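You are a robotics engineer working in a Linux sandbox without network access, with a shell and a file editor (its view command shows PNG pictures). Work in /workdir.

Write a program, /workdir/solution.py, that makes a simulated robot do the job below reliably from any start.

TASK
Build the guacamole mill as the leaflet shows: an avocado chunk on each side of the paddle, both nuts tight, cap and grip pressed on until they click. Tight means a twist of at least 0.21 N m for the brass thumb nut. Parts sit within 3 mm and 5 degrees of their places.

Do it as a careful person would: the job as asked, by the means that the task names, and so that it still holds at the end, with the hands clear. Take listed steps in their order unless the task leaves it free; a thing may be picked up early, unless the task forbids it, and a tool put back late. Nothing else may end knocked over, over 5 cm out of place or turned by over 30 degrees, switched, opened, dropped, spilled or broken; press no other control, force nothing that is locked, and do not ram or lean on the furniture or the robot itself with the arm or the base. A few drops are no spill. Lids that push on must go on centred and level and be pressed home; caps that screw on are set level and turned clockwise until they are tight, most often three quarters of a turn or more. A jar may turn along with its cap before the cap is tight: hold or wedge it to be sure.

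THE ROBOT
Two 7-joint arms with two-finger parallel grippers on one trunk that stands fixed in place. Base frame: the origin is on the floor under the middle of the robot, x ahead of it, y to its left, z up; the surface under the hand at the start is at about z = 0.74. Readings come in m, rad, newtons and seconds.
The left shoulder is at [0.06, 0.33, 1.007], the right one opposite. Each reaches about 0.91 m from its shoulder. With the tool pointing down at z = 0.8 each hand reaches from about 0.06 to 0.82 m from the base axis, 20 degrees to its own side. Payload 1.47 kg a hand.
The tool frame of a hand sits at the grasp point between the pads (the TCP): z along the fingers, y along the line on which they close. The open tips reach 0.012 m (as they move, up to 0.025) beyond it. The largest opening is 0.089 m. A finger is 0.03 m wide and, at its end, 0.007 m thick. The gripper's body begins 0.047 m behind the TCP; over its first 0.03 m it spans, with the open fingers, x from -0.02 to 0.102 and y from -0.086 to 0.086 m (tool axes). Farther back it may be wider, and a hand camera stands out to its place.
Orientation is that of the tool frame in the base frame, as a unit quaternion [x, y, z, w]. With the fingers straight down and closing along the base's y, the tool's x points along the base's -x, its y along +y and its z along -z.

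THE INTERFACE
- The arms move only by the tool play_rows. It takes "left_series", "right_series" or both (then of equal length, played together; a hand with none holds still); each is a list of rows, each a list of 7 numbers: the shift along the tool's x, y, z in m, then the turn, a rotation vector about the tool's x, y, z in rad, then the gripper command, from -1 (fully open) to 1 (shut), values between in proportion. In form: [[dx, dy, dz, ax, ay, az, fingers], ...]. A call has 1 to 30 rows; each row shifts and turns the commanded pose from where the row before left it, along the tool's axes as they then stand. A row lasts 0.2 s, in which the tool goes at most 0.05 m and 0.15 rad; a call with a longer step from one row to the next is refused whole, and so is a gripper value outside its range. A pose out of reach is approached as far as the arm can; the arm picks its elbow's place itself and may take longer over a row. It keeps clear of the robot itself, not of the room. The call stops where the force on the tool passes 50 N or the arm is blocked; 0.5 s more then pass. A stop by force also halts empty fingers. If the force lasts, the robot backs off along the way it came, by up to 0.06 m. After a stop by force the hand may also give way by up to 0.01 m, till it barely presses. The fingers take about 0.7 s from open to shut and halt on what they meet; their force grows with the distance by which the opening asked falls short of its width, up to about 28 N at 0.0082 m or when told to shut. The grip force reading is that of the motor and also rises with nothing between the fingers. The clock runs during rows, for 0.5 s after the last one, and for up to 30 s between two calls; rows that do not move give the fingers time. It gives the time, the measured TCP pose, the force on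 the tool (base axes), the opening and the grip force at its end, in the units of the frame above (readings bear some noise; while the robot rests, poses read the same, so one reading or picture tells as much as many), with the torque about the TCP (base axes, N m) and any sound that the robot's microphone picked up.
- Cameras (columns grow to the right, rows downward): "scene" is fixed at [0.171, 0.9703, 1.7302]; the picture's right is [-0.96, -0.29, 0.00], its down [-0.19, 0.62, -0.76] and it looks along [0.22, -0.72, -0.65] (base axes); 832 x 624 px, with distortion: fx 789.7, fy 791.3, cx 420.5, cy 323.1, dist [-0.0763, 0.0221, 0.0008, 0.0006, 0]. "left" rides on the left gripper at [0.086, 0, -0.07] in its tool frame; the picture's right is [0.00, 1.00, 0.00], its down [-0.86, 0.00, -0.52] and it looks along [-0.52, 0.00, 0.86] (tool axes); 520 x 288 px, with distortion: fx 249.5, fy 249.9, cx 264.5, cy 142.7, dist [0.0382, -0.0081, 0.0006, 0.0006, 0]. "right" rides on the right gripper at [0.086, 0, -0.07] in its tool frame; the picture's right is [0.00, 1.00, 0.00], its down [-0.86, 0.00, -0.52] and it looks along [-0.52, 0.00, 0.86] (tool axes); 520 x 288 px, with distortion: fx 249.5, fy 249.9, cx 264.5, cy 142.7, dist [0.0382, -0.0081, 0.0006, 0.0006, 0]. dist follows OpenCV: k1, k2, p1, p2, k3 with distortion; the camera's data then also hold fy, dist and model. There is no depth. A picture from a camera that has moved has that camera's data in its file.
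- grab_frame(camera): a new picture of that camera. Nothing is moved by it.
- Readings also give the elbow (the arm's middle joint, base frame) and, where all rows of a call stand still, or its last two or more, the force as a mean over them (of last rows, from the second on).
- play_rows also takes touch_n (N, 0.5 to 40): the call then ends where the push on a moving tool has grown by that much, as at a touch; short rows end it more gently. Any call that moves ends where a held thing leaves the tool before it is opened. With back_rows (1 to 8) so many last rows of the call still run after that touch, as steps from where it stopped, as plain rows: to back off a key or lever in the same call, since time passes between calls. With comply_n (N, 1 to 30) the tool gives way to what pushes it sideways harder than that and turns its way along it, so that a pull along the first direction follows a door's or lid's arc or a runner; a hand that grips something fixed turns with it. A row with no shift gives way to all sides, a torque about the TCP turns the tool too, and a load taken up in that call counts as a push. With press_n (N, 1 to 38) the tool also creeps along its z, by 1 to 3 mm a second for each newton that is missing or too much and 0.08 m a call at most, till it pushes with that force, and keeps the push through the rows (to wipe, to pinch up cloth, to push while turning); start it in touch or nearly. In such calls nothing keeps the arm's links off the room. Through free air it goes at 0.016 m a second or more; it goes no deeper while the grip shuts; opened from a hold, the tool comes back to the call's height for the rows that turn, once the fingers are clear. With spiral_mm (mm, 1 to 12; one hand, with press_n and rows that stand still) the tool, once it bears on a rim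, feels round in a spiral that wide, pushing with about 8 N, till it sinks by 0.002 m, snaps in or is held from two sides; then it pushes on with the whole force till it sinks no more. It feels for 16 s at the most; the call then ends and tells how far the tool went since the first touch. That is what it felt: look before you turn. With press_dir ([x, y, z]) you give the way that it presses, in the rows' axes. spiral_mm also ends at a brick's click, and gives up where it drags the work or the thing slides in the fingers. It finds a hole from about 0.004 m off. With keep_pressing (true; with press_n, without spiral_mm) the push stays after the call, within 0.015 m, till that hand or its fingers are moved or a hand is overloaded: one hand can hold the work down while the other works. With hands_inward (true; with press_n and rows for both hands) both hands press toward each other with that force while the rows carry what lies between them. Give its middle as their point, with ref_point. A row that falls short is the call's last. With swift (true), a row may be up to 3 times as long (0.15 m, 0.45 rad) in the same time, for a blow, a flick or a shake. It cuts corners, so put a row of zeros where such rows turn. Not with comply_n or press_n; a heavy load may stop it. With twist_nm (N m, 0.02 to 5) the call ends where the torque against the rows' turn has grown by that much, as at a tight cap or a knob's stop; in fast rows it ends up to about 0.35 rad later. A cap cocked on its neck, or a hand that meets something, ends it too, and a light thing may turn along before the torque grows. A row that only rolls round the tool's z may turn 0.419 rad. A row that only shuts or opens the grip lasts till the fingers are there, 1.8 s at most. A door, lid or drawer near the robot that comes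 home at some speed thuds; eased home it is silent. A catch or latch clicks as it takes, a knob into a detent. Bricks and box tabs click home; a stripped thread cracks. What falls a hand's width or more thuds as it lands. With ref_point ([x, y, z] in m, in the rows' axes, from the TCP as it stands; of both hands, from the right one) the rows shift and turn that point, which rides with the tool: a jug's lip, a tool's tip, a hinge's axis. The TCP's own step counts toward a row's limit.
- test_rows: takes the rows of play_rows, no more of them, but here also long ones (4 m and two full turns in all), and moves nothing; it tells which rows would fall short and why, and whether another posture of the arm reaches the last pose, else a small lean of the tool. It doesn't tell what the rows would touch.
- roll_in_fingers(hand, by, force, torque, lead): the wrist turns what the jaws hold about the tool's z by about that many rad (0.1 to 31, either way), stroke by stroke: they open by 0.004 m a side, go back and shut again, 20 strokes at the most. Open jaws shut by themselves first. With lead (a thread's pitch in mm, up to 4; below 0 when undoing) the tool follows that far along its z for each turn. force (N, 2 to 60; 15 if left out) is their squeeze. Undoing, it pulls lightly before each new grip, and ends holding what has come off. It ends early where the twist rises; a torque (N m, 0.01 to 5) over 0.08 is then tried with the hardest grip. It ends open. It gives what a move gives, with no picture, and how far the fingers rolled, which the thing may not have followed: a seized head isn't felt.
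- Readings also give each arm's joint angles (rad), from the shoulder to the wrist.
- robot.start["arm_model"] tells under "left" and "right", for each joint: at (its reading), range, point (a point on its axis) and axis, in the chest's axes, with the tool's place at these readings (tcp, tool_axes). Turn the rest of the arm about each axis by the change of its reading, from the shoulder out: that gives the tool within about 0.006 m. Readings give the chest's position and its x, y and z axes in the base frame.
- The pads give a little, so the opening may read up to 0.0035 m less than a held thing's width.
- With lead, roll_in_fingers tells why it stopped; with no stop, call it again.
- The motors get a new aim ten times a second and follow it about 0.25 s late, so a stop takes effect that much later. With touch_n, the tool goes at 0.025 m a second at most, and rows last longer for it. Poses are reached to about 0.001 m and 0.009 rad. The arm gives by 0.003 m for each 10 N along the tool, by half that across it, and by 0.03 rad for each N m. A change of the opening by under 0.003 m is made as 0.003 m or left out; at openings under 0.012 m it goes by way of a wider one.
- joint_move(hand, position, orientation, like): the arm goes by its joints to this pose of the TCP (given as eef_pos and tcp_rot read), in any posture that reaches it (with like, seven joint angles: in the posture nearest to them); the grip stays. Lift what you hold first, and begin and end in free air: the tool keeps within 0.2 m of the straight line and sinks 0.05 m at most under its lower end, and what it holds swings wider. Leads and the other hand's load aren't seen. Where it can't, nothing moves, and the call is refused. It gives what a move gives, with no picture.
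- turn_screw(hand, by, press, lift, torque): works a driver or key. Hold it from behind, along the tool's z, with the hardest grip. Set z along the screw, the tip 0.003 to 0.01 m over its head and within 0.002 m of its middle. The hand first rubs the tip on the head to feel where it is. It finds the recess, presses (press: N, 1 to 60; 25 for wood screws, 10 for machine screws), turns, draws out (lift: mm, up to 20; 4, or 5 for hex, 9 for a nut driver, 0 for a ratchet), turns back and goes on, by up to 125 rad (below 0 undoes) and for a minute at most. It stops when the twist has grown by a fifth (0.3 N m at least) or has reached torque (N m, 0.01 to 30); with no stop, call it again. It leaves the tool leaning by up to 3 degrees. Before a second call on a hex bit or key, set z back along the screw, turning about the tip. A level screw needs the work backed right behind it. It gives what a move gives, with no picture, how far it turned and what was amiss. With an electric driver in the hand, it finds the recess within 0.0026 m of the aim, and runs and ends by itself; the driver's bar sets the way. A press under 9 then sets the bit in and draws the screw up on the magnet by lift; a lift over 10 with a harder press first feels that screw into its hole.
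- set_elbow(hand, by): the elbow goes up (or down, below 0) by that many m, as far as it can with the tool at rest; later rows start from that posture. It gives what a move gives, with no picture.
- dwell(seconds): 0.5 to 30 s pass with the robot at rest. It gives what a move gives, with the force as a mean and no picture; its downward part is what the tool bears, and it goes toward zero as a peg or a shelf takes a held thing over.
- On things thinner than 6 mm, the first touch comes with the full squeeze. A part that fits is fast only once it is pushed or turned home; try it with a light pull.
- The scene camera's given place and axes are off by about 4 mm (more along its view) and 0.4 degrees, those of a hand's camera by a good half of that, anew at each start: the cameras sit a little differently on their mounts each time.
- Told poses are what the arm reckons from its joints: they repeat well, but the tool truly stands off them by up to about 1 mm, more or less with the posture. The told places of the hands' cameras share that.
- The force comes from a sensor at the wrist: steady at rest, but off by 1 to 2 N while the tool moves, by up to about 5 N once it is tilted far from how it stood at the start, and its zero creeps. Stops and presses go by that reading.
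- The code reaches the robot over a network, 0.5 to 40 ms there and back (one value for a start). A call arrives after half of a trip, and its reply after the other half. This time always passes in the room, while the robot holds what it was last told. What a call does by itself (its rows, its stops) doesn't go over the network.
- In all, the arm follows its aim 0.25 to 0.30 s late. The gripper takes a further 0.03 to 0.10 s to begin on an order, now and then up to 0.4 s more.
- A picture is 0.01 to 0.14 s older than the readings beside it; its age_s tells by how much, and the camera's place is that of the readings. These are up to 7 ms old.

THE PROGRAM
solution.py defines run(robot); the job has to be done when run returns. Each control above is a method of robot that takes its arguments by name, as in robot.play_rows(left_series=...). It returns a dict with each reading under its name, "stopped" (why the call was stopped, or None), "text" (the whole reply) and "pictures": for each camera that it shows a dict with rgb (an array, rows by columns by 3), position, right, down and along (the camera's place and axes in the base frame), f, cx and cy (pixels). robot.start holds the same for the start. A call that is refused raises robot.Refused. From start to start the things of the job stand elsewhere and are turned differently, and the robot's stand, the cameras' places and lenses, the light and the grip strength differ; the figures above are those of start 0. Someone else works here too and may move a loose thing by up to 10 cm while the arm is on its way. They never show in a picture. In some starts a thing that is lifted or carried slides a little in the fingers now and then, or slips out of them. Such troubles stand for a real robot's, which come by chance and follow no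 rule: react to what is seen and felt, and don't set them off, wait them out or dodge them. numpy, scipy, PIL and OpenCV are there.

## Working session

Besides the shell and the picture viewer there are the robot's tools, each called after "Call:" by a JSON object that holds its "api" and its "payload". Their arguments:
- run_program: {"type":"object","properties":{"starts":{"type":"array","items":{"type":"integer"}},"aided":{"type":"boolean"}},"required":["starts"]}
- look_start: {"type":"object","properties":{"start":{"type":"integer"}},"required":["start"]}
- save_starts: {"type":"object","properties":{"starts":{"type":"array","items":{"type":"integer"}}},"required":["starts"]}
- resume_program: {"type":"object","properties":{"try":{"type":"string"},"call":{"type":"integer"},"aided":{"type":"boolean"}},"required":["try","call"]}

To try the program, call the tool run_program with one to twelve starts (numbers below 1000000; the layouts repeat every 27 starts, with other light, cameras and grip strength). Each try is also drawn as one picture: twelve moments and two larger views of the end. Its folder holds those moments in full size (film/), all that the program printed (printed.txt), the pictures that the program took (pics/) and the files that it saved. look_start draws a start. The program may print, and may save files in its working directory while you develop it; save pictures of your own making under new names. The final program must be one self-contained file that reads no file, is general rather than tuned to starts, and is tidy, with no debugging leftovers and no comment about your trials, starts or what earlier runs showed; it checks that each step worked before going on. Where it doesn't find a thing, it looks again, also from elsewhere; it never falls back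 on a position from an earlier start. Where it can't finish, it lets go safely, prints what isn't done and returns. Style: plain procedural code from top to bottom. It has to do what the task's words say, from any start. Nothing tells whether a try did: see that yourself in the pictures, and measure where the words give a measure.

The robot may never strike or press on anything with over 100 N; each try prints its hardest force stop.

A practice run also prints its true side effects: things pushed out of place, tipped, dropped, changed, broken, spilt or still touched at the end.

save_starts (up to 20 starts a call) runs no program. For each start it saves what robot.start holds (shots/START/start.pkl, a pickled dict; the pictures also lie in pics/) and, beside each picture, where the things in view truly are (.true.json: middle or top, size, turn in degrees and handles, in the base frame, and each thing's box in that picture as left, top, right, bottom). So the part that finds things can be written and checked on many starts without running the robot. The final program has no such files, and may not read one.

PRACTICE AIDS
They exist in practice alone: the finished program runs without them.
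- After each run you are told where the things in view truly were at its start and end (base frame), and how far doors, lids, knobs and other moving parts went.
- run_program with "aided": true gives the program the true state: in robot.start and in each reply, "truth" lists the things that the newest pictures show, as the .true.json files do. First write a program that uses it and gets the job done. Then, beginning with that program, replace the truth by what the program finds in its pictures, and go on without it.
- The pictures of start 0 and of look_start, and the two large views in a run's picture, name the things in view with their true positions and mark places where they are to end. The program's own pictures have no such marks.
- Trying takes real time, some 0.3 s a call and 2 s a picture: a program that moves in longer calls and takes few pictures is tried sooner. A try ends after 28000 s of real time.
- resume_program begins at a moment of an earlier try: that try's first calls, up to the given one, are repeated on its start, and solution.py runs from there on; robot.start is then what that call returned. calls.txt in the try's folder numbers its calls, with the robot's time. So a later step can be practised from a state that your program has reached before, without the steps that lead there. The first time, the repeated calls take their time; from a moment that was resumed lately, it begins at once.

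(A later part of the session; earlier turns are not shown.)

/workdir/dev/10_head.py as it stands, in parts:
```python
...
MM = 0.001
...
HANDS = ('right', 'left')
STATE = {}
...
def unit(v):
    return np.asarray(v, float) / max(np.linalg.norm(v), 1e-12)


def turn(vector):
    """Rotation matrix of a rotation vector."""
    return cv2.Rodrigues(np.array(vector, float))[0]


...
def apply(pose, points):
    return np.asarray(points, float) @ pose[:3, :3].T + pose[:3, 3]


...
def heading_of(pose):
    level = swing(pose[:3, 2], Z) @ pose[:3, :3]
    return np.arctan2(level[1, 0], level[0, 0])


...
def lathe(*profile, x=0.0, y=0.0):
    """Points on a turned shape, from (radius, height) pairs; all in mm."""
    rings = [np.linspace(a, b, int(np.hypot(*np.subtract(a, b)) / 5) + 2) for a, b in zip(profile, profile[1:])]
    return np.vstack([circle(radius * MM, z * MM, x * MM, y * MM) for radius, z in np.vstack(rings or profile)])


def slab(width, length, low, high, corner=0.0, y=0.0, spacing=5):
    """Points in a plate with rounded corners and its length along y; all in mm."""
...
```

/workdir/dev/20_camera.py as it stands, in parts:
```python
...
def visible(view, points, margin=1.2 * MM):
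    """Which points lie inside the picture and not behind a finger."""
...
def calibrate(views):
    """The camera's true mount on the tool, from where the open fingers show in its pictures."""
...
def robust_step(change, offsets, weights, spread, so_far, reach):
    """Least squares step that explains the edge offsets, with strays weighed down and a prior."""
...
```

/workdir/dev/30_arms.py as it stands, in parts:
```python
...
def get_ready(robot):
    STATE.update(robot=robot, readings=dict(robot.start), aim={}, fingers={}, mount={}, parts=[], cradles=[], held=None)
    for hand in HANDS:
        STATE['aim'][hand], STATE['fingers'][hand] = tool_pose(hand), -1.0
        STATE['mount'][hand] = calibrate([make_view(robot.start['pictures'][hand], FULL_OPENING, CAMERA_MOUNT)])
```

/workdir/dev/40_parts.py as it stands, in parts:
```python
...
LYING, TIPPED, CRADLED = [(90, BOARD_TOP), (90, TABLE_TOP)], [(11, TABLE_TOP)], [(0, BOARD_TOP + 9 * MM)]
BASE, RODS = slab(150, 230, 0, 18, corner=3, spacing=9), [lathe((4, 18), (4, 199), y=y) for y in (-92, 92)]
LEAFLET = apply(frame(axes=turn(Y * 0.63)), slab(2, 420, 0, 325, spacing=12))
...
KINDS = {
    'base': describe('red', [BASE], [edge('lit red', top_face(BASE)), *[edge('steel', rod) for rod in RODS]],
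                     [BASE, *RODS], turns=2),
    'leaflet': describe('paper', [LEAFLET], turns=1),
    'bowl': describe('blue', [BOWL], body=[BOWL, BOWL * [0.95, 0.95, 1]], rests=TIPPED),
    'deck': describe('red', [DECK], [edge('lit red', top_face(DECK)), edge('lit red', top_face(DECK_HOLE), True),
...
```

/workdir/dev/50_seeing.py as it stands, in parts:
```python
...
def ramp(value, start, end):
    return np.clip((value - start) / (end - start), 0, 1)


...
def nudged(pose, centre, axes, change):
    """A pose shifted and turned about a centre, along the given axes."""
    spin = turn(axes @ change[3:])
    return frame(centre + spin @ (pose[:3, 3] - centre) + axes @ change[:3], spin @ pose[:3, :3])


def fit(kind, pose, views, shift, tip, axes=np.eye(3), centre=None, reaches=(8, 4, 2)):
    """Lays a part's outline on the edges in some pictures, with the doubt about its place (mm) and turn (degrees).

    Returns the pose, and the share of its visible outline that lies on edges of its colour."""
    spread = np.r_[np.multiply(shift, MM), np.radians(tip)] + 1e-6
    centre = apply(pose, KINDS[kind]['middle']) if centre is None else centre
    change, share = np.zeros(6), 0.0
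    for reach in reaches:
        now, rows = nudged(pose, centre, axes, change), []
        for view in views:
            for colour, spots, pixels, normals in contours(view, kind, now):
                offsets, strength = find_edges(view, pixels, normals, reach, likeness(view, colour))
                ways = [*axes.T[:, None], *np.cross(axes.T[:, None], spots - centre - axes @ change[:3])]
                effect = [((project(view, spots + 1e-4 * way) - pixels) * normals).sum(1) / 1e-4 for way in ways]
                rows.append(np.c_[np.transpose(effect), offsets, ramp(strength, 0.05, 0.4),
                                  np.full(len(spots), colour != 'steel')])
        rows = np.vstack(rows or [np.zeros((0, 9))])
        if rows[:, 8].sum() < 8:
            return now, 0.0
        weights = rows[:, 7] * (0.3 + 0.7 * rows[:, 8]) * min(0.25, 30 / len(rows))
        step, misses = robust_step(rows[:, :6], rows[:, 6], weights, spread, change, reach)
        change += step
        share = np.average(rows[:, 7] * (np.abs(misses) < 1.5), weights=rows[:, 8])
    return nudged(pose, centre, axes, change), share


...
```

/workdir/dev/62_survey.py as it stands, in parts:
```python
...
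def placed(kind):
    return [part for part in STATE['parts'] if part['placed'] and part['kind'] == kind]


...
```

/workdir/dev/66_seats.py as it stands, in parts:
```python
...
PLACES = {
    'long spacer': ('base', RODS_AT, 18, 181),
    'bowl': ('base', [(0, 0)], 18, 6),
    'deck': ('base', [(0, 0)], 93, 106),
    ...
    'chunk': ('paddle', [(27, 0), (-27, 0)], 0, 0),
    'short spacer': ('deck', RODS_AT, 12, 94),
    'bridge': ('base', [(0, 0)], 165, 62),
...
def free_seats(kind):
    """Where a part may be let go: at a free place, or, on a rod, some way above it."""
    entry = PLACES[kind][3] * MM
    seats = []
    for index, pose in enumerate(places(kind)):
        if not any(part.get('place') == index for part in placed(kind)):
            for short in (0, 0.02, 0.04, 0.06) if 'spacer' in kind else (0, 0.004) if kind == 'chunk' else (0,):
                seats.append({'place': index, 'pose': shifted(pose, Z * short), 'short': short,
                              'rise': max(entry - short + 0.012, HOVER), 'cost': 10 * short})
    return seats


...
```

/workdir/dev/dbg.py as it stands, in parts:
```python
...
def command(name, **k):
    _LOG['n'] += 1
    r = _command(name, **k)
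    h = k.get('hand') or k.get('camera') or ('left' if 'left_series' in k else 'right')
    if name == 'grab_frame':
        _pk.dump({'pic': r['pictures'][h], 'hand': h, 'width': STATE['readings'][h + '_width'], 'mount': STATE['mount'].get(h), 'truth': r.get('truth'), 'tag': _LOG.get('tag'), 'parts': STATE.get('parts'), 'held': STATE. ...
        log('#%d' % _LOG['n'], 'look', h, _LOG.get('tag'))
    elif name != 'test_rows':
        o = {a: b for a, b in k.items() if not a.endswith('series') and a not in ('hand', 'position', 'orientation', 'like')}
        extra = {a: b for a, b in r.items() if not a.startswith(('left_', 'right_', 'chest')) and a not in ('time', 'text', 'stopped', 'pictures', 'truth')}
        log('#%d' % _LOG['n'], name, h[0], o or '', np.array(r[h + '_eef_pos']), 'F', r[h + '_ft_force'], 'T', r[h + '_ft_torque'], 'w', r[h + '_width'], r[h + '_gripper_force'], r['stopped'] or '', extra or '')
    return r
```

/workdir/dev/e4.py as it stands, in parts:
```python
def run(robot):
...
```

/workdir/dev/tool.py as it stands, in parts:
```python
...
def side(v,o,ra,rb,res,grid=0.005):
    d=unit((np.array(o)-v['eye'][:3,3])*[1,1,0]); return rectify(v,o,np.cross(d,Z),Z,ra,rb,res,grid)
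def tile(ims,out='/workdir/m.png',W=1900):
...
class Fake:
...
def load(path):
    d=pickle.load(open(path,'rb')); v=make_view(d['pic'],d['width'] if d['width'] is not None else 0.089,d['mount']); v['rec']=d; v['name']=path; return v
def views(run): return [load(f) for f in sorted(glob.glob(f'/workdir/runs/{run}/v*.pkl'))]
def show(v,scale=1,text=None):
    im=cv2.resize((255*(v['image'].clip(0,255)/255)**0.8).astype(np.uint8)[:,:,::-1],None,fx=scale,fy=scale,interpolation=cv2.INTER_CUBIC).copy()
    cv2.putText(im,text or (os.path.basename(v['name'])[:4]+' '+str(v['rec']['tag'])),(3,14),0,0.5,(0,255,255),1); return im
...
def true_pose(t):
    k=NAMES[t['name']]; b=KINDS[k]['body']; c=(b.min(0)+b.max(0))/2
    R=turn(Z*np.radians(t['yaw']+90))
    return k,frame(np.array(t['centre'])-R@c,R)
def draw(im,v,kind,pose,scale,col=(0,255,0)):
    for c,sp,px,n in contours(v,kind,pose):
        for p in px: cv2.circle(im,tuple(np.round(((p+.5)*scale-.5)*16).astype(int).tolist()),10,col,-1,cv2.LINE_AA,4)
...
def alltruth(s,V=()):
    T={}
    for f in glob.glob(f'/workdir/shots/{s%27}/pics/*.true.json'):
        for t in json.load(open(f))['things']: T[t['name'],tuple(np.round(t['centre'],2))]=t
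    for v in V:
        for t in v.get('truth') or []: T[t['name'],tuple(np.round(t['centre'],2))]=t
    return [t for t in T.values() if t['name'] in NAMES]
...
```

```bash
cd /workdir; python3 - <<'E'
p='dev/dbg.py'; s=open(p).read()
s=s.replace("not a.startswith(('left_', 'right_', 'chest'))","not a.startswith(('left_', 'right_', 'chest', 'left j', 'right j'))")
s=s.replace("r['stopped'] or ''","(r['stopped'] or '')[:95]").replace("if not a.endswith('series') and a not in (","if not a.endswith('series') and a not in ('press_dir', ")
s=s.replace("'held': STATE.get('held')}","'held': STATE.get('held'), 'bench': STATE.get('bench'), 'cradles': STATE.get('cradles')}")
open(p,'w').write(s)
E
cat >> dev/tool.py <<'E'
def at(run,n,start=None):
    v=load(f'/workdir/runs/{run}/v{n:03d}.pkl'); r=v['rec']
    if 'robot' not in STATE: get_ready(Fake(int(run.split('start')[1])%27))
    STATE['parts'],STATE['held']=r['parts'],r['held']; STATE['cradles']=r.get('cradles') or []
    STATE['bench']=r['bench'] if r.get('bench') is not None else r['parts'][0]['pose']
    return v
def pic(run,n,scale=1.2,model=True):
    v=at(run,n); im=show(v,scale)
    if model:
        for p in STATE['parts']:
            if STATE['held'] and p is STATE['held']['part']: draw(im,v,p['kind'],v['tool']@STATE['held']['pose'],scale,(0,0,255))
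            else: draw(im,v,p['kind'],p['pose'],scale)
    return im
E
cat > /tmp/t.py <<'E'
exec(open('/workdir/dev/tool.py').read())
tile([pic('012_start1',n) for n in (21,27,30,35,39,44)]+[pic('012_start6',25),pic('012_start21',31),pic('012_start21',45)])
E
python3 /tmp/t.py
```

```text
(no output)
```

View /workdir/m.png

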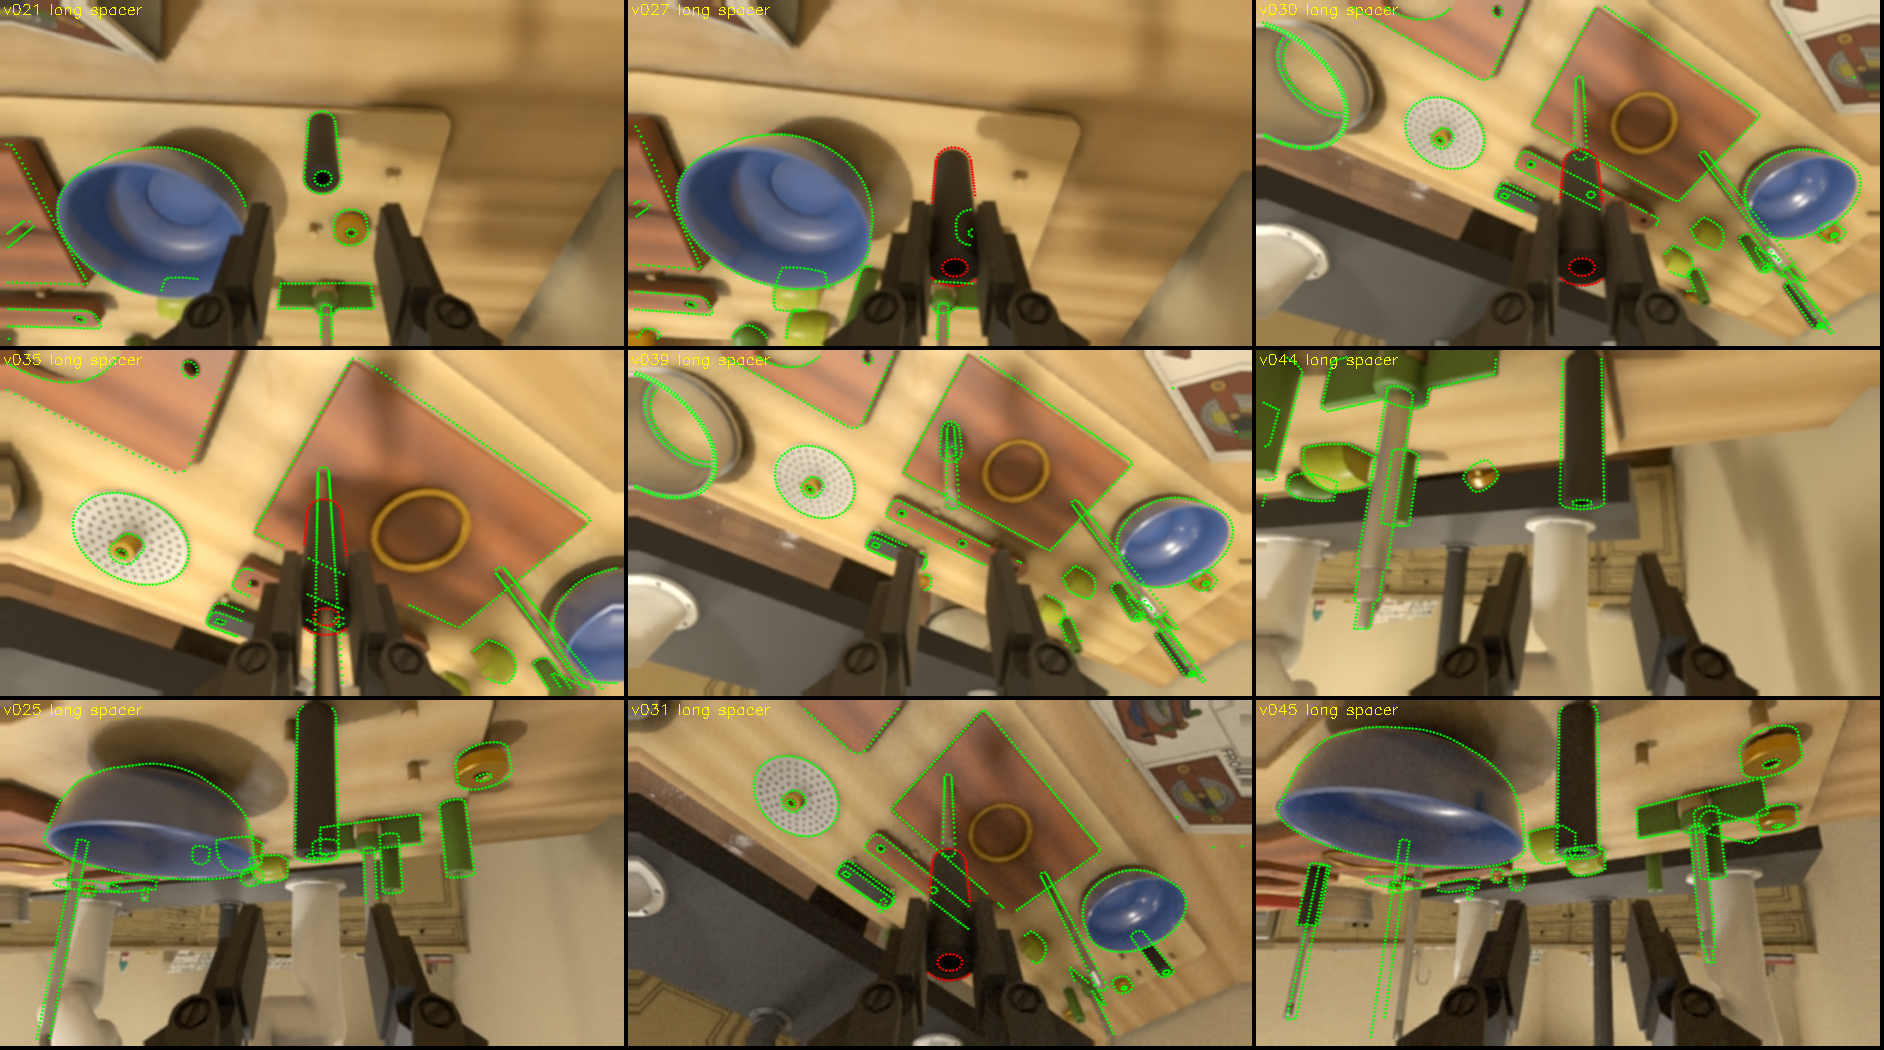

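```bash
cd /workdir; cat > /tmp/t.py <<'E'
exec(open('/workdir/dev/tool.py').read())
import copy
for run,ns,true in (('012_start1',(30,35,39),(0.564,-0.042)),('012_start21',(31,),(0.515,0)),('012_start10',(),(0.613,-0.1)),('012_start6',(),(0.459,-0.153))):
    V=[v for v in views(run) if v['rec']['tag'] is None]; v=at(run,int(sorted(glob.glob(f'runs/{run}/v*.pkl'))[-1][-7:-4]))
    mounts={u['rec']['hand']:u['rec']['mount'] for u in views(run)}
    for u in V: u['eye']=u['tool']@mounts[u['rec']['hand']]
    B=placed('base')[0]['pose']
    P,sh=fit('base',B,V,(3,3,5),(0.01,0.01,2)); print(run,true,'survey free z',P[:3,3],np.degrees(heading_of(P)),sh)
    for n in ns:
        u=at(run,n); P,sh=fit('base',B,[u],(3,3,5),(0.01,0.01,2)); print('   ',n,P[:3,3],np.degrees(heading_of(P)),sh)
for f in glob.glob('shots/1/pics/*scene.true.json'):
    for t in json.load(open(f))['things']: print(t['name'],t['size'],t['centre'][2])
v=at('012_start1',35); 
ims=[side(load('runs/012_start1/v035.pkl'),[0.564,-0.042,0.752],(-0.13,0.13),(-0.01,0.06),0.0003)]
for run,n,o in (('012_start6',25,[0.459+0.073,-0.153-0.116,0.752]),):
    ims.append(side(at(run,n),o,(-0.06,0.06),(-0.01,0.06),0.0002))
v=at('012_start21',45); ims.append(side(v,[0.495,-0.088,0.952],(-0.03,0.03),(-0.06,0.02),0.0002))
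v=at('012_start1',39); ims.append(show(v,5,' ')[200:1000,1100:1650])
tile(ims)
E
python3 /tmp/t.py
```

```text
012_start1 (0.564, -0.042) survey free z [ 0.5617 -0.0427  0.7545] -0.5530793953896054 0.8157664023586901
    30 [ 0.5629 -0.0406  0.7533] -0.886774527869468 0.940272154609741
    35 [ 0.5636 -0.0408  0.7536] -0.8981280880682277 0.898802299482639
    39 [ 0.5631 -0.0404  0.7535] -0.860688412962106 0.9499314739826203
012_start21 (0.515, 0) survey free z [0.5143 0.0002 0.7554] 0.21401146234647705 0.8426259953427807
    31 [0.5154 0.0022 0.7553] 0.02015509108976298 0.8943725927403317
012_start10 (0.613, -0.1) survey free z [ 0.6145 -0.1002  0.7519] 1.3348090509426793 0.8752111913014713
012_start6 (0.459, -0.153) survey free z [ 0.46   -0.1514  0.754 ] -0.5583100577141836 0.8737829180759095
mill base [0.23, 0.15, 0.199] 0.852
little blue bowl [0.126, 0.123, 0.056] 0.78
long spacer [0.02, 0.02, 0.075] 0.789
short spacer [0.02, 0.02, 0.06] 0.782
long spacer [0.02, 0.02, 0.075] 0.789
short spacer [0.02, 0.02, 0.06] 0.782
hopper deck [0.224, 0.144, 0.012] 0.767
steel hopper [0.128, 0.128, 0.066] 0.785
sieve disc [0.1, 0.1, 0.019] 0.761
mashing paddle [0.094, 0.022, 0.128] 0.816
peeled avocado chunk [0.042, 0.029, 0.029] 0.766
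peeled avocado chunk [0.042, 0.029, 0.029] 0.766
bearing bridge [0.22, 0.03, 0.014] 0.768
black crank [0.088, 0.024, 0.032] 0.777
brass thumb nut [0.03, 0.03, 0.014] 0.752
brass thumb nut [0.03, 0.03, 0.014] 0.759
```

View /workdir/m.png

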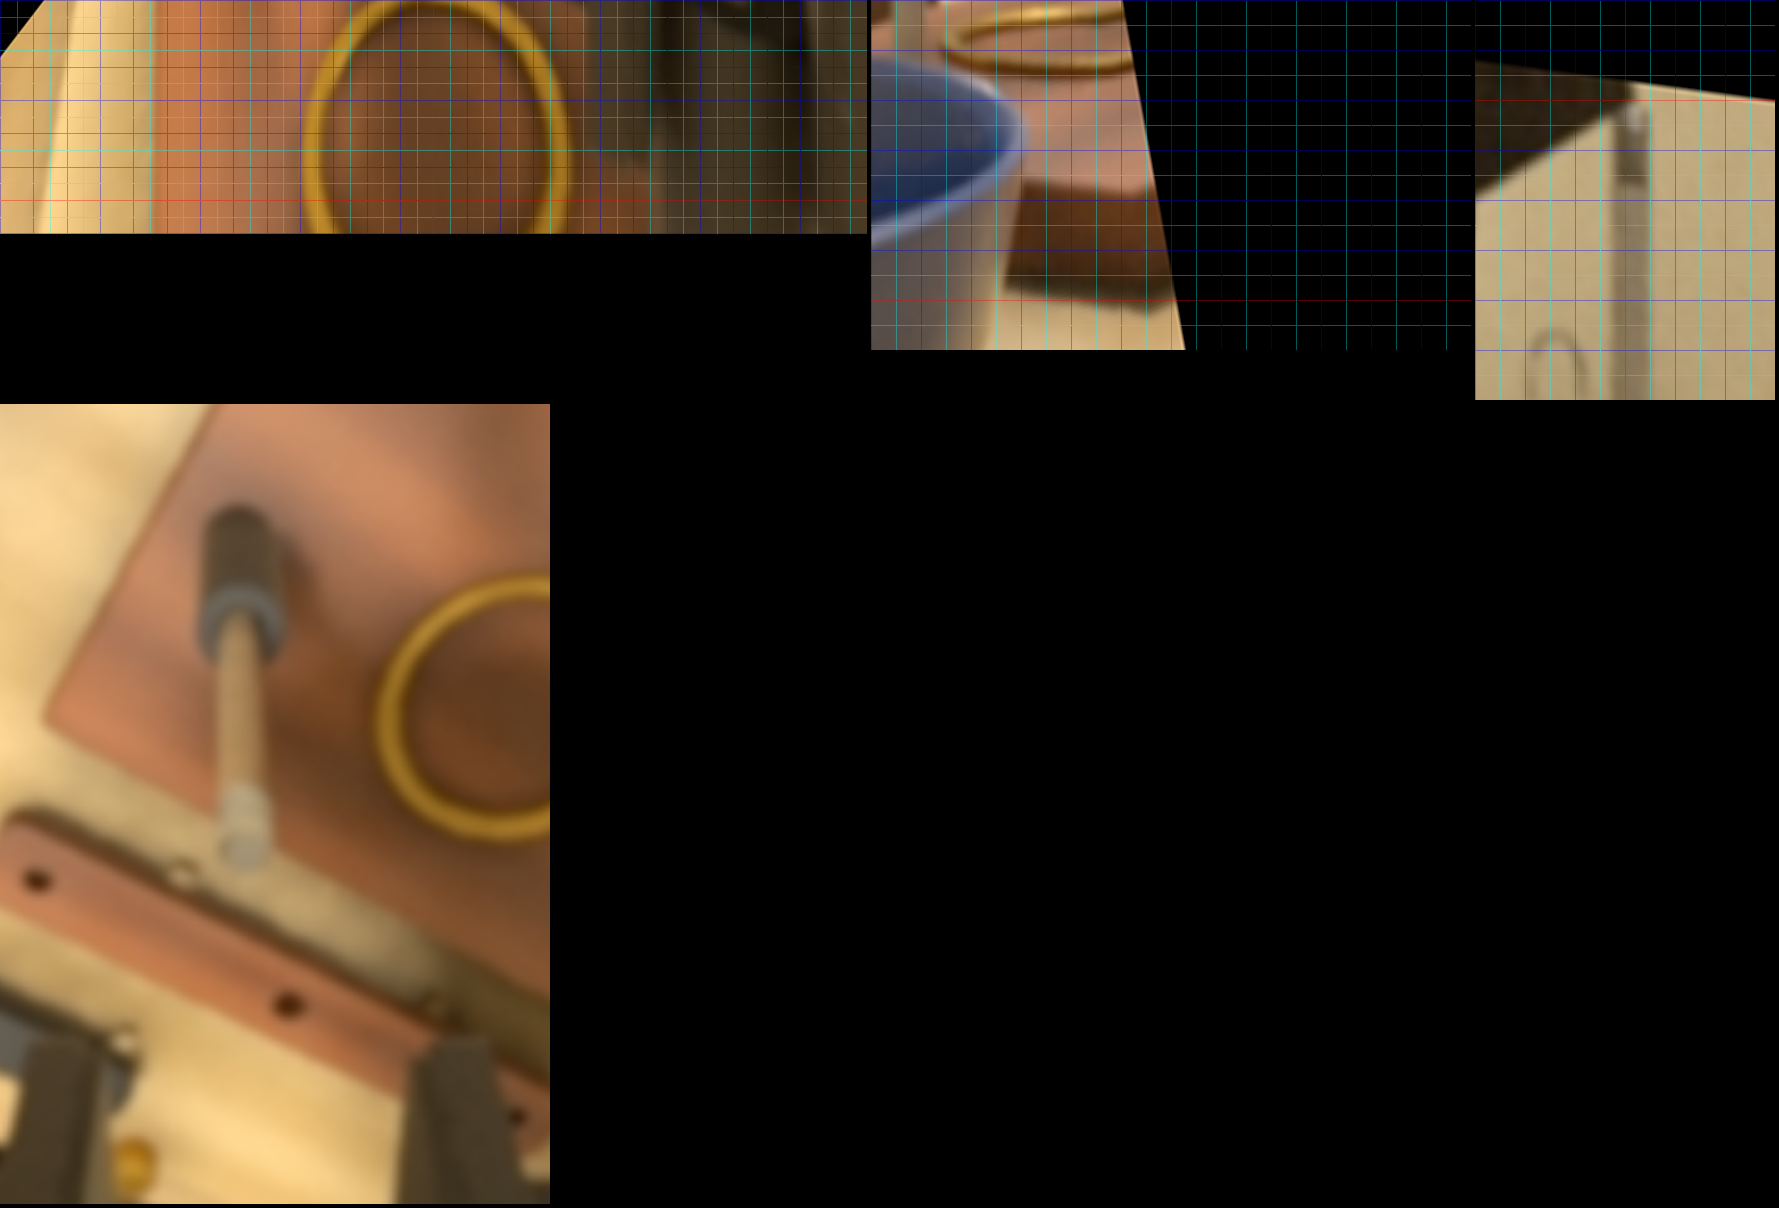

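```bash
cd /workdir; python3 - <<'E'
p='dev/40_parts.py'; s=open(p).read()
s=s.replace("slab(150, 230, 0, 18, corner=3, spacing=9), [lathe((4, 18)","slab(150, 230, 0, 22, corner=3, spacing=9), [lathe((4, 22)")
open(p,'w').write(s)
p='dev/66_seats.py'; s=open(p).read()
s=s.replace("RODS_AT, 18, 181","RODS_AT, 22, 177").replace("[(0, 0)], 18, 6","[(0, 0)], 22, 6").replace("93, 106","97, 102").replace("RODS_AT, 12, 94","RODS_AT, 12, 90").replace("165, 62","169, 62").replace("179, 20","183, 16")
s=s.replace("'cost': 10 * short","'cost': 5 * short")
open(p,'w').write(s)
p='dev/50_seeing.py'; s=open(p).read()
s=s.replace("spread = np.r_[np.multiply(shift, MM), np.radians(tip)] + 1e-6","spread = np.r_[np.multiply(shift, MM), np.radians(tip), 0.4] + 1e-6")
s=s.replace("change, share = np.zeros(6), 0.0","change, share = np.zeros(7), 0.0")
s=s.replace("spin = turn(axes @ change[3:])","spin = turn(axes @ change[3:6])")
a=s.index("                rows.append(np.c_[np.transpose(effect)"); b=s.index("    return nudged(pose, centre, axes, change), share")
s=s[:a]+'''                rows.append(np.c_[np.transpose(effect), np.ones(len(spots)), offsets - change[6],
                                  ramp(strength, 0.05, 0.4), np.full(len(spots), colour != 'steel')])
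        rows = np.vstack(rows or [np.zeros((0, 10))])
        offsets, strength, plain = rows[:, 7:].T
        if plain.sum() < 8:
            return now, 0.0
        weights = strength * (0.3 + 0.7 * plain) * min(0.25, 30 / len(rows))
        step, misses = robust_step(rows[:, :7], offsets, weights, spread, change, reach)
        change += step
        share = np.average(strength * (np.abs(misses) < 1.5), weights=plain)
'''+s[b:]
open(p,'w').write(s)
E
cat > dev/bench.py <<'E'
exec(open('/workdir/dev/tool.py').read())
R=[]
for run in sorted(glob.glob('/workdir/runs/01[12]_*')):
    s=int(run.split('start')[1]); run=os.path.basename(run); V=[v for v in views(run) if run[:3]=='011' or v['rec']['tag'] is None]
    T=alltruth(s); STATE.pop('bench',None)
    for h in HANDS:
        own=[v for v in V if v['rec']['hand']==h]; m=calibrate([v for v in own if v['opening']>0.08]); E=[]
        for v in own:
            v['eye']=v['tool']@m
            for t in T:
                k,P=true_pose(t)
                if t['tilt']>1 or k not in('base','deck','bridge','sieve','hopper','bowl'): continue
                if visible(v,apply(P,KINDS[k]['solids'][0])).mean()<0.8: continue
                P[2,3]=min([0.752,0.761,0.74],key=lambda z:abs(z-P[2,3]))
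                Q,sh=fit(k,P,[v],(3,3,0.01),(0.01,0.01,2),reaches=(5,3,2))
                if sh<0.5: continue
                e=(Q[:3,3]-P[:3,3])*1000; a=unit(v['tool'][:3,0]*[1,1,0]); b=np.cross(Z,a); d=P[:3,3]-v['eye'][:3,3]
                E.append([e@a,e@b,d@a/-d[2],d@b/-d[2],e[0],e[1]])
        E=np.array(E); R.append(E); print(s,h,len(E),'along %.1f lat %.1f | sd %.1f %.1f | world %.1f %.1f'%(*E[:,:2].mean(0),*E[:,:2].std(0),*E[:,4:].mean(0)))
E=np.vstack(R); A=np.c_[np.ones(len(E)),E[:,2:4]]; print(np.linalg.lstsq(A,E[:,:2],rcond=None)[0])
E
python3 dev/bench.py
```

```text
27 right 4 along 2.1 lat 1.5 | sd 0.2 0.3 | world -1.5 2.1
27 left 3 along 2.7 lat 4.1 | sd 2.5 0.7 | world -2.0 -1.4
28 right 4 along 0.4 lat 1.0 | sd 0.3 0.7 | world -1.0 0.4
28 left 2 along 1.7 lat 2.8 | sd 0.5 1.4 | world -1.4 -0.5
30 right 3 along -0.9 lat 1.1 | sd 0.2 0.8 | world -1.1 -0.9
30 left 1 along 1.7 lat 1.8 | sd 0.0 0.0 | world 1.8 -1.7
31 right 4 along 0.1 lat 0.2 | sd 0.4 0.2 | world -0.2 0.1
31 left 2 along -0.1 lat -0.8 | sd 0.1 0.4 | world -0.4 0.1
32 right 5 along 0.2 lat 0.9 | sd 1.2 0.5 | world -0.9 0.2
32 left 4 along 1.9 lat 0.8 | sd 1.6 0.9 | world -1.2 0.8
38 right 4 along -1.8 lat 0.5 | sd 1.7 0.5 | world -0.5 -1.8
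38 left 2 along 1.8 lat 1.4 | sd 2.0 1.1 | world -1.1 -2.0
41 right 6 along -0.2 lat 1.0 | sd 0.4 0.3 | world -1.0 -0.2
41 left 2 along 2.1 lat 1.2 | sd 1.1 1.5 | world -1.4 1.1
45 right 3 along 2.0 lat 1.3 | sd 0.3 0.8 | world -1.3 2.0
45 left 1 along -0.4 lat 0.4 | sd 0.0 0.0 | world 0.4 0.4
1 right 7 along -0.7 lat 1.7 | sd 1.1 0.6 | world -1.2 -1.2
1 left 4 along 0.9 lat -1.2 | sd 0.2 0.5 | world 0.5 -0.2
10 right 6 along -0.6 lat -0.4 | sd 1.7 0.5 | world 0.2 -1.5
10 left 4 along -1.7 lat 0.1 | sd 0.9 0.9 | world 0.8 -0.9
21 right 7 along 0.2 lat 0.5 | sd 0.7 0.7 | world -0.2 -0.1
21 left 3 along -1.1 lat -0.2 | sd 0.3 0.4 | world 0.2 0.1
6 right 6 along 1.1 lat -0.8 | sd 0.6 0.4 | world 0.8 0.5
6 left 4 along -0.6 lat 0.2 | sd 1.4 1.1 | world 0.9 -1.4
[[ 0.2143  0.5863]
 [ 0.9975  0.2581]
 [-1.3972 -1.3716]]
```

```bash
cd /workdir; ls; ls dev; wc -l dev/*.py; cat dev/build.sh; cat dev/10_head.py dev/20_camera.py
```

```text
__pycache__
dev
dump.py
dump2.py
m.png
m2.png
pics
runs
shots
solution.py
start0
10_head.py
20_camera.py
30_arms.py
40_parts.py
50_seeing.py
60_routes.py
62_survey.py
64_grips.py
66_seats.py
70_steps.py
bench.py
build.sh
dbg.py
e1.py
e2.py
e3.py
e4.py
fingers.py
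geo.py
kin.py
lib0.py
lib1.py
mont.py
t1.py
t2.py
tool.py
   92 dev/10_head.py
  128 dev/20_camera.py
  116 dev/30_arms.py
  110 dev/40_parts.py
  241 dev/50_seeing.py
  144 dev/60_routes.py
  100 dev/62_survey.py
   96 dev/64_grips.py
   68 dev/66_seats.py
  129 dev/70_steps.py
   20 dev/bench.py
   20 dev/dbg.py
   15 dev/e1.py
   52 dev/e2.py
   16 dev/e3.py
   13 dev/e4.py
   80 dev/fingers.py
   16 dev/geo.py
   40 dev/kin.py
   43 dev/lib0.py
   27 dev/lib1.py
   11 dev/mont.py
   29 dev/t1.py
   21 dev/t2.py
  124 dev/tool.py
 1751 total
#!/bin/bash
# usage: build.sh [extra files...]
cd /workdir; cat dev/[1-7][0-9]_*.py "$@" > solution.py; python3 -m py_compile solution.py && wc -l solution.py
"""Builds the guacamole mill in the leaflet's order, by sight and by touch."""

import cv2
import numpy as np
from scipy.spatial import ConvexHull, cKDTree
from scipy.spatial.transform import Rotation

MM = 0.001
X, Y, Z = np.eye(3)
HANDS = ('right', 'left')
STATE = {}


# ---------------------------------------------------------------- geometry

def unit(v):
    return np.asarray(v, float) / max(np.linalg.norm(v), 1e-12)


def turn(vector):
    """Rotation matrix of a rotation vector."""
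    return cv2.Rodrigues(np.array(vector, float))[0]


def turn_of(matrix):
    """Rotation vector of a rotation matrix."""
    return Rotation.from_matrix(matrix[:3, :3]).as_rotvec()


def frame(place=(0, 0, 0), axes=None):
    pose = np.eye(4)
    pose[:3, 3] = place
    if axes is not None:
        pose[:3, :3] = axes
    return pose


def inverse(pose):
    return frame(-pose[:3, :3].T @ pose[:3, 3], pose[:3, :3].T)


def apply(pose, points):
    return np.asarray(points, float) @ pose[:3, :3].T + pose[:3, 3]


def shifted(pose, by):
    return frame(pose[:3, 3] + by, pose[:3, :3])


def swing(start, end):
    """The smallest rotation that takes one direction to another."""
    start, end = unit(start), unit(end)
    axis = np.cross(start, end)
    if np.linalg.norm(axis) < 1e-9:
        axis = np.cross(start, X if abs(start[0]) < 0.9 else Y)
    return turn(unit(axis) * np.arccos(np.clip(start @ end, -1, 1)))


def lean_of(pose):
    """Angle between a thing's own z and the vertical, in degrees."""
    return np.degrees(np.arccos(np.clip(pose[2, 2], -1, 1)))


def heading_of(pose):
    level = swing(pose[:3, 2], Z) @ pose[:3, :3]
    return np.arctan2(level[1, 0], level[0, 0])


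def wrap(angle, period=2 * np.pi):
    return (angle + period / 2) % period - period / 2


def circle(radius, z, x=0.0, y=0.0):
    count = int(np.clip(1300 * radius, 16, 72))
    angle = (np.arange(count) + 0.5) * 2 * np.pi / count
    return np.c_[x + radius * np.cos(angle), y + radius * np.sin(angle), np.full(count, float(z))]


def lathe(*profile, x=0.0, y=0.0):
    """Points on a turned shape, from (radius, height) pairs; all in mm."""
    rings = [np.linspace(a, b, int(np.hypot(*np.subtract(a, b)) / 5) + 2) for a, b in zip(profile, profile[1:])]
    return np.vstack([circle(radius * MM, z * MM, x * MM, y * MM) for radius, z in np.vstack(rings or profile)])


def slab(width, length, low, high, corner=0.0, y=0.0, spacing=5):
    """Points in a plate with rounded corners and its length along y; all in mm."""
    grid = np.meshgrid(*[np.linspace(a, b, int((b - a) / spacing) + 2) for a, b in
                         ((-width / 2, width / 2), (-length / 2, length / 2), (low, high))])
    points = np.stack(grid, -1).reshape(-1, 3)
    beyond = points - np.clip(points, *np.outer([-1, 1], [width / 2 - corner, length / 2 - corner, np.inf]))
    points -= beyond * np.maximum(0, 1 - corner / (np.linalg.norm(beyond, axis=1)[:, None] + 1e-9))
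    return (points + Y * y) * MM

# ---------------------------------------------------------------- the hand cameras

CAMERA_DIP = 0.5435
CAMERA_MOUNT = frame([0.086, 0, -0.07], turn(-Y * CAMERA_DIP) @ turn(Z * np.pi / 2))
FULL_OPENING = 0.089
# Straight stretches of the outline of one fully open finger, in the tool's axes.
FINGER_EDGES = MM * np.array([
    [[15.0, -51.6, 11.54], [15.0, -47.6, 11.54]], [[9.0, -44.4, 11.15], [-11.0, -44.4, 11.09]],
    [[-13.88, -44.4, 7.0], [-13.99, -44.4, -12.0]], [[15.0, -52.3, -1.0], [15.0, -52.3, 8.0]],
    [[15.0, -53.28, -22.0], [15.0, -53.23, -8.0]]])


def tip_reach(opening):
    """How far the finger tips reach beyond the TCP at an opening."""
    return np.sqrt(0.055 ** 2 - (opening / 2 - 0.009) ** 2) - 0.0305


def make_view(picture, opening, mount):
    """A picture freed of its distortion, with the poses of its tool and its camera."""
    lens = np.array([[picture['f'], 0, picture['cx']], [0, picture['fy'], picture['cy']], [0, 0, 1]])
    maps = cv2.initUndistortRectifyMap(lens, np.array(picture['dist'], float), None, lens,
                                       picture['rgb'].shape[1::-1], cv2.CV_32FC1)
    image = cv2.remap(picture['rgb'].astype(np.float32), *maps, cv2.INTER_CUBIC, borderMode=cv2.BORDER_REPLICATE)
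    axes = Rotation.from_matrix(np.array([picture['right'], picture['down'], picture['along']]).T).as_matrix()
    tool = frame(picture['position'], axes) @ inverse(CAMERA_MOUNT)
    return {'image': cv2.GaussianBlur(np.maximum(image, 0), (0, 0), 0.7), 'lens': lens, 'tool': tool,
            'eye': tool @ mount, 'opening': opening, 'maps': {}}


def project(view, points):
    local = (np.asarray(points, float) - view['eye'][:3, 3]) @ view['eye'][:3, :3]
    return local[..., :2] / np.maximum(local[..., 2:], 0.01) * np.diag(view['lens'])[:2] + view['lens'][:2, 2]


def rays(view, pixels):
    flat = (np.asarray(pixels, float) - view['lens'][:2, 2]) / np.diag(view['lens'])[:2]
    return np.concatenate([flat, np.ones_like(flat[..., :1])], -1) @ view['eye'][:3, :3].T


def on_level(view, pixels, z):
    """Where the rays of pixels meet the level plane at height z."""
    way = rays(view, pixels)
    return view['eye'][:3, 3] + way * (z - view['eye'][2, 3]) / np.minimum(way[..., 2:], -1e-6)


def sample(image, pixels):
    pixels = np.asarray(pixels, np.float32)
    return cv2.remap(image, pixels[..., 0], pixels[..., 1], cv2.INTER_LINEAR, borderMode=cv2.BORDER_REPLICATE)


def visible(view, points, margin=1.2 * MM):
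    """Which points lie inside the picture and not behind a finger."""
    pixels = project(view, points)
    height, width = view['image'].shape[:2]
    seen = (pixels > 5).all(1) & (pixels < [width - 6, height - 6]).all(1)
    to_tool = inverse(view['tool'])
    eye = apply(to_tool, view['eye'][:3, 3])
    way = apply(to_tool, points) - eye + 1e-9
    for low, high in finger_boxes(view['opening']):
        a, b = (low - margin - eye) / way, (high + margin - eye) / way
        enter, leave = np.minimum(a, b).max(1), np.maximum(a, b).min(1)
        seen &= (enter > leave) | (enter > 1)
    return seen


def finger_boxes(opening):
    """Both fingers as boxes (low corner, high corner) in the tool's axes."""
    half, tip = opening / 2, tip_reach(opening)
    one = np.array([[[-0.015, half, tip - 0.011], [0.015, half + 0.0075, tip]],
                    [[-0.016, half, tip - 0.045], [0.016, half + 0.0135, tip - 0.011]],
                    [[-0.013, half - 0.001, -0.06], [0.013, half + 0.028, tip - 0.041]]])
    return np.concatenate([one, np.sort(one * [1, -1, 1], axis=1)])


def find_edges(view, pixels, normals, reach, likeness):
    """Along each outward normal: the offset of the edge at which likeness falls, and its strength."""
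    steps = np.arange(-reach - 3, reach + 3.01, 0.5)
    line = pixels[:, None] + steps[None, :, None] * normals[:, None]
    colour = sample(view['image'], line)
    slope = np.linalg.norm(colour[:, 3:] - colour[:, :-3], axis=2)
    like = sample(likeness, line)
    fall = np.maximum(like[:, :-7] - like[:, 7:], 0)
    slope, middle = slope[:, 2:-2], steps[:-7] + 1.75
    peak = np.zeros(slope.shape, bool)
    peak[:, 1:-1] = (slope[:, 1:-1] >= slope[:, :-2]) & (slope[:, 1:-1] >= slope[:, 2:])
    score = peak * fall * np.minimum(slope / 10, 1) * np.exp(-0.5 * (middle / (reach + 1)) ** 2)
    best, row = np.clip(score.argmax(1), 1, slope.shape[1] - 2), np.arange(len(pixels))
    before, at, after = slope[row, best - 1], slope[row, best], slope[row, best + 1]
    fine = np.clip((before - after) / (2 * (before - 2 * at + after) - 1e-6), -0.5, 0.5)
    return middle[best] + 0.5 * fine, score[row, best]


def calibrate(views):
    """The camera's true mount on the tool, from where the open fingers show in its pictures."""
    part = np.linspace(0, 1, 8)[:, None, None]
    ends = np.concatenate([FINGER_EDGES, FINGER_EDGES[:, ::-1] * [1, -1, 1]])
    points = (ends[:, 0] + part * (ends[:, 1] - ends[:, 0])).reshape(-1, 3)
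    along = np.tile(ends[:, 1] - ends[:, 0], (8, 1))
    spread = np.array([1.1 * MM, 1.1 * MM, 2.5 * MM, 0.0035, 0.0035, 0.0035, 0.3])

    def seen_with(error, spots):
        return project({**views[0], 'eye': CAMERA_MOUNT @ frame(error[:3], turn(error[3:6]))}, spots)

    error = np.zeros(7)
    darkness = [-np.log(view['image'].mean(2) + 10) for view in views]
    for reach in (14, 8, 4, 3):
        pixels = seen_with(error, points)
        normals = (seen_with(error, points + 0.01 * along) - pixels)[:, ::-1] * [1, -1]
        normals /= np.linalg.norm(normals, axis=1)[:, None]
        change = np.array([((seen_with(error + 1e-5 * e, points) - pixels) * normals).sum(1) / 1e-5
                           for e in np.eye(7)]).T
        change[:, 6] = 1
        found = np.hstack([find_edges(v, pixels, normals, reach, d) for v, d in zip(views, darkness)])
        change = np.tile(change, (len(views), 1))
        error += robust_step(change, found[0] - error[6], (found[1] > 0.2) / len(views), spread, error, reach)[0]
    return CAMERA_MOUNT @ frame(error[:3], turn(error[3:6]))


def robust_step(change, offsets, weights, spread, so_far, reach):
    """Least squares step that explains the edge offsets, with strays weighed down and a prior."""
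    step = np.zeros(len(spread))
    for scale in np.maximum([reach / 2, reach / 4, reach / 8, reach / 8], 0.4):
        weight = weights / (1 + ((offsets - change @ step) / scale) ** 2) ** 1.5 / 0.3 ** 2
        normal = change.T @ (change * weight[:, None]) + np.diag(spread ** -2.0)
        step = np.linalg.solve(normal, change.T @ (weight * offsets) - so_far / spread ** 2)
    return step, offsets - change @ step
```

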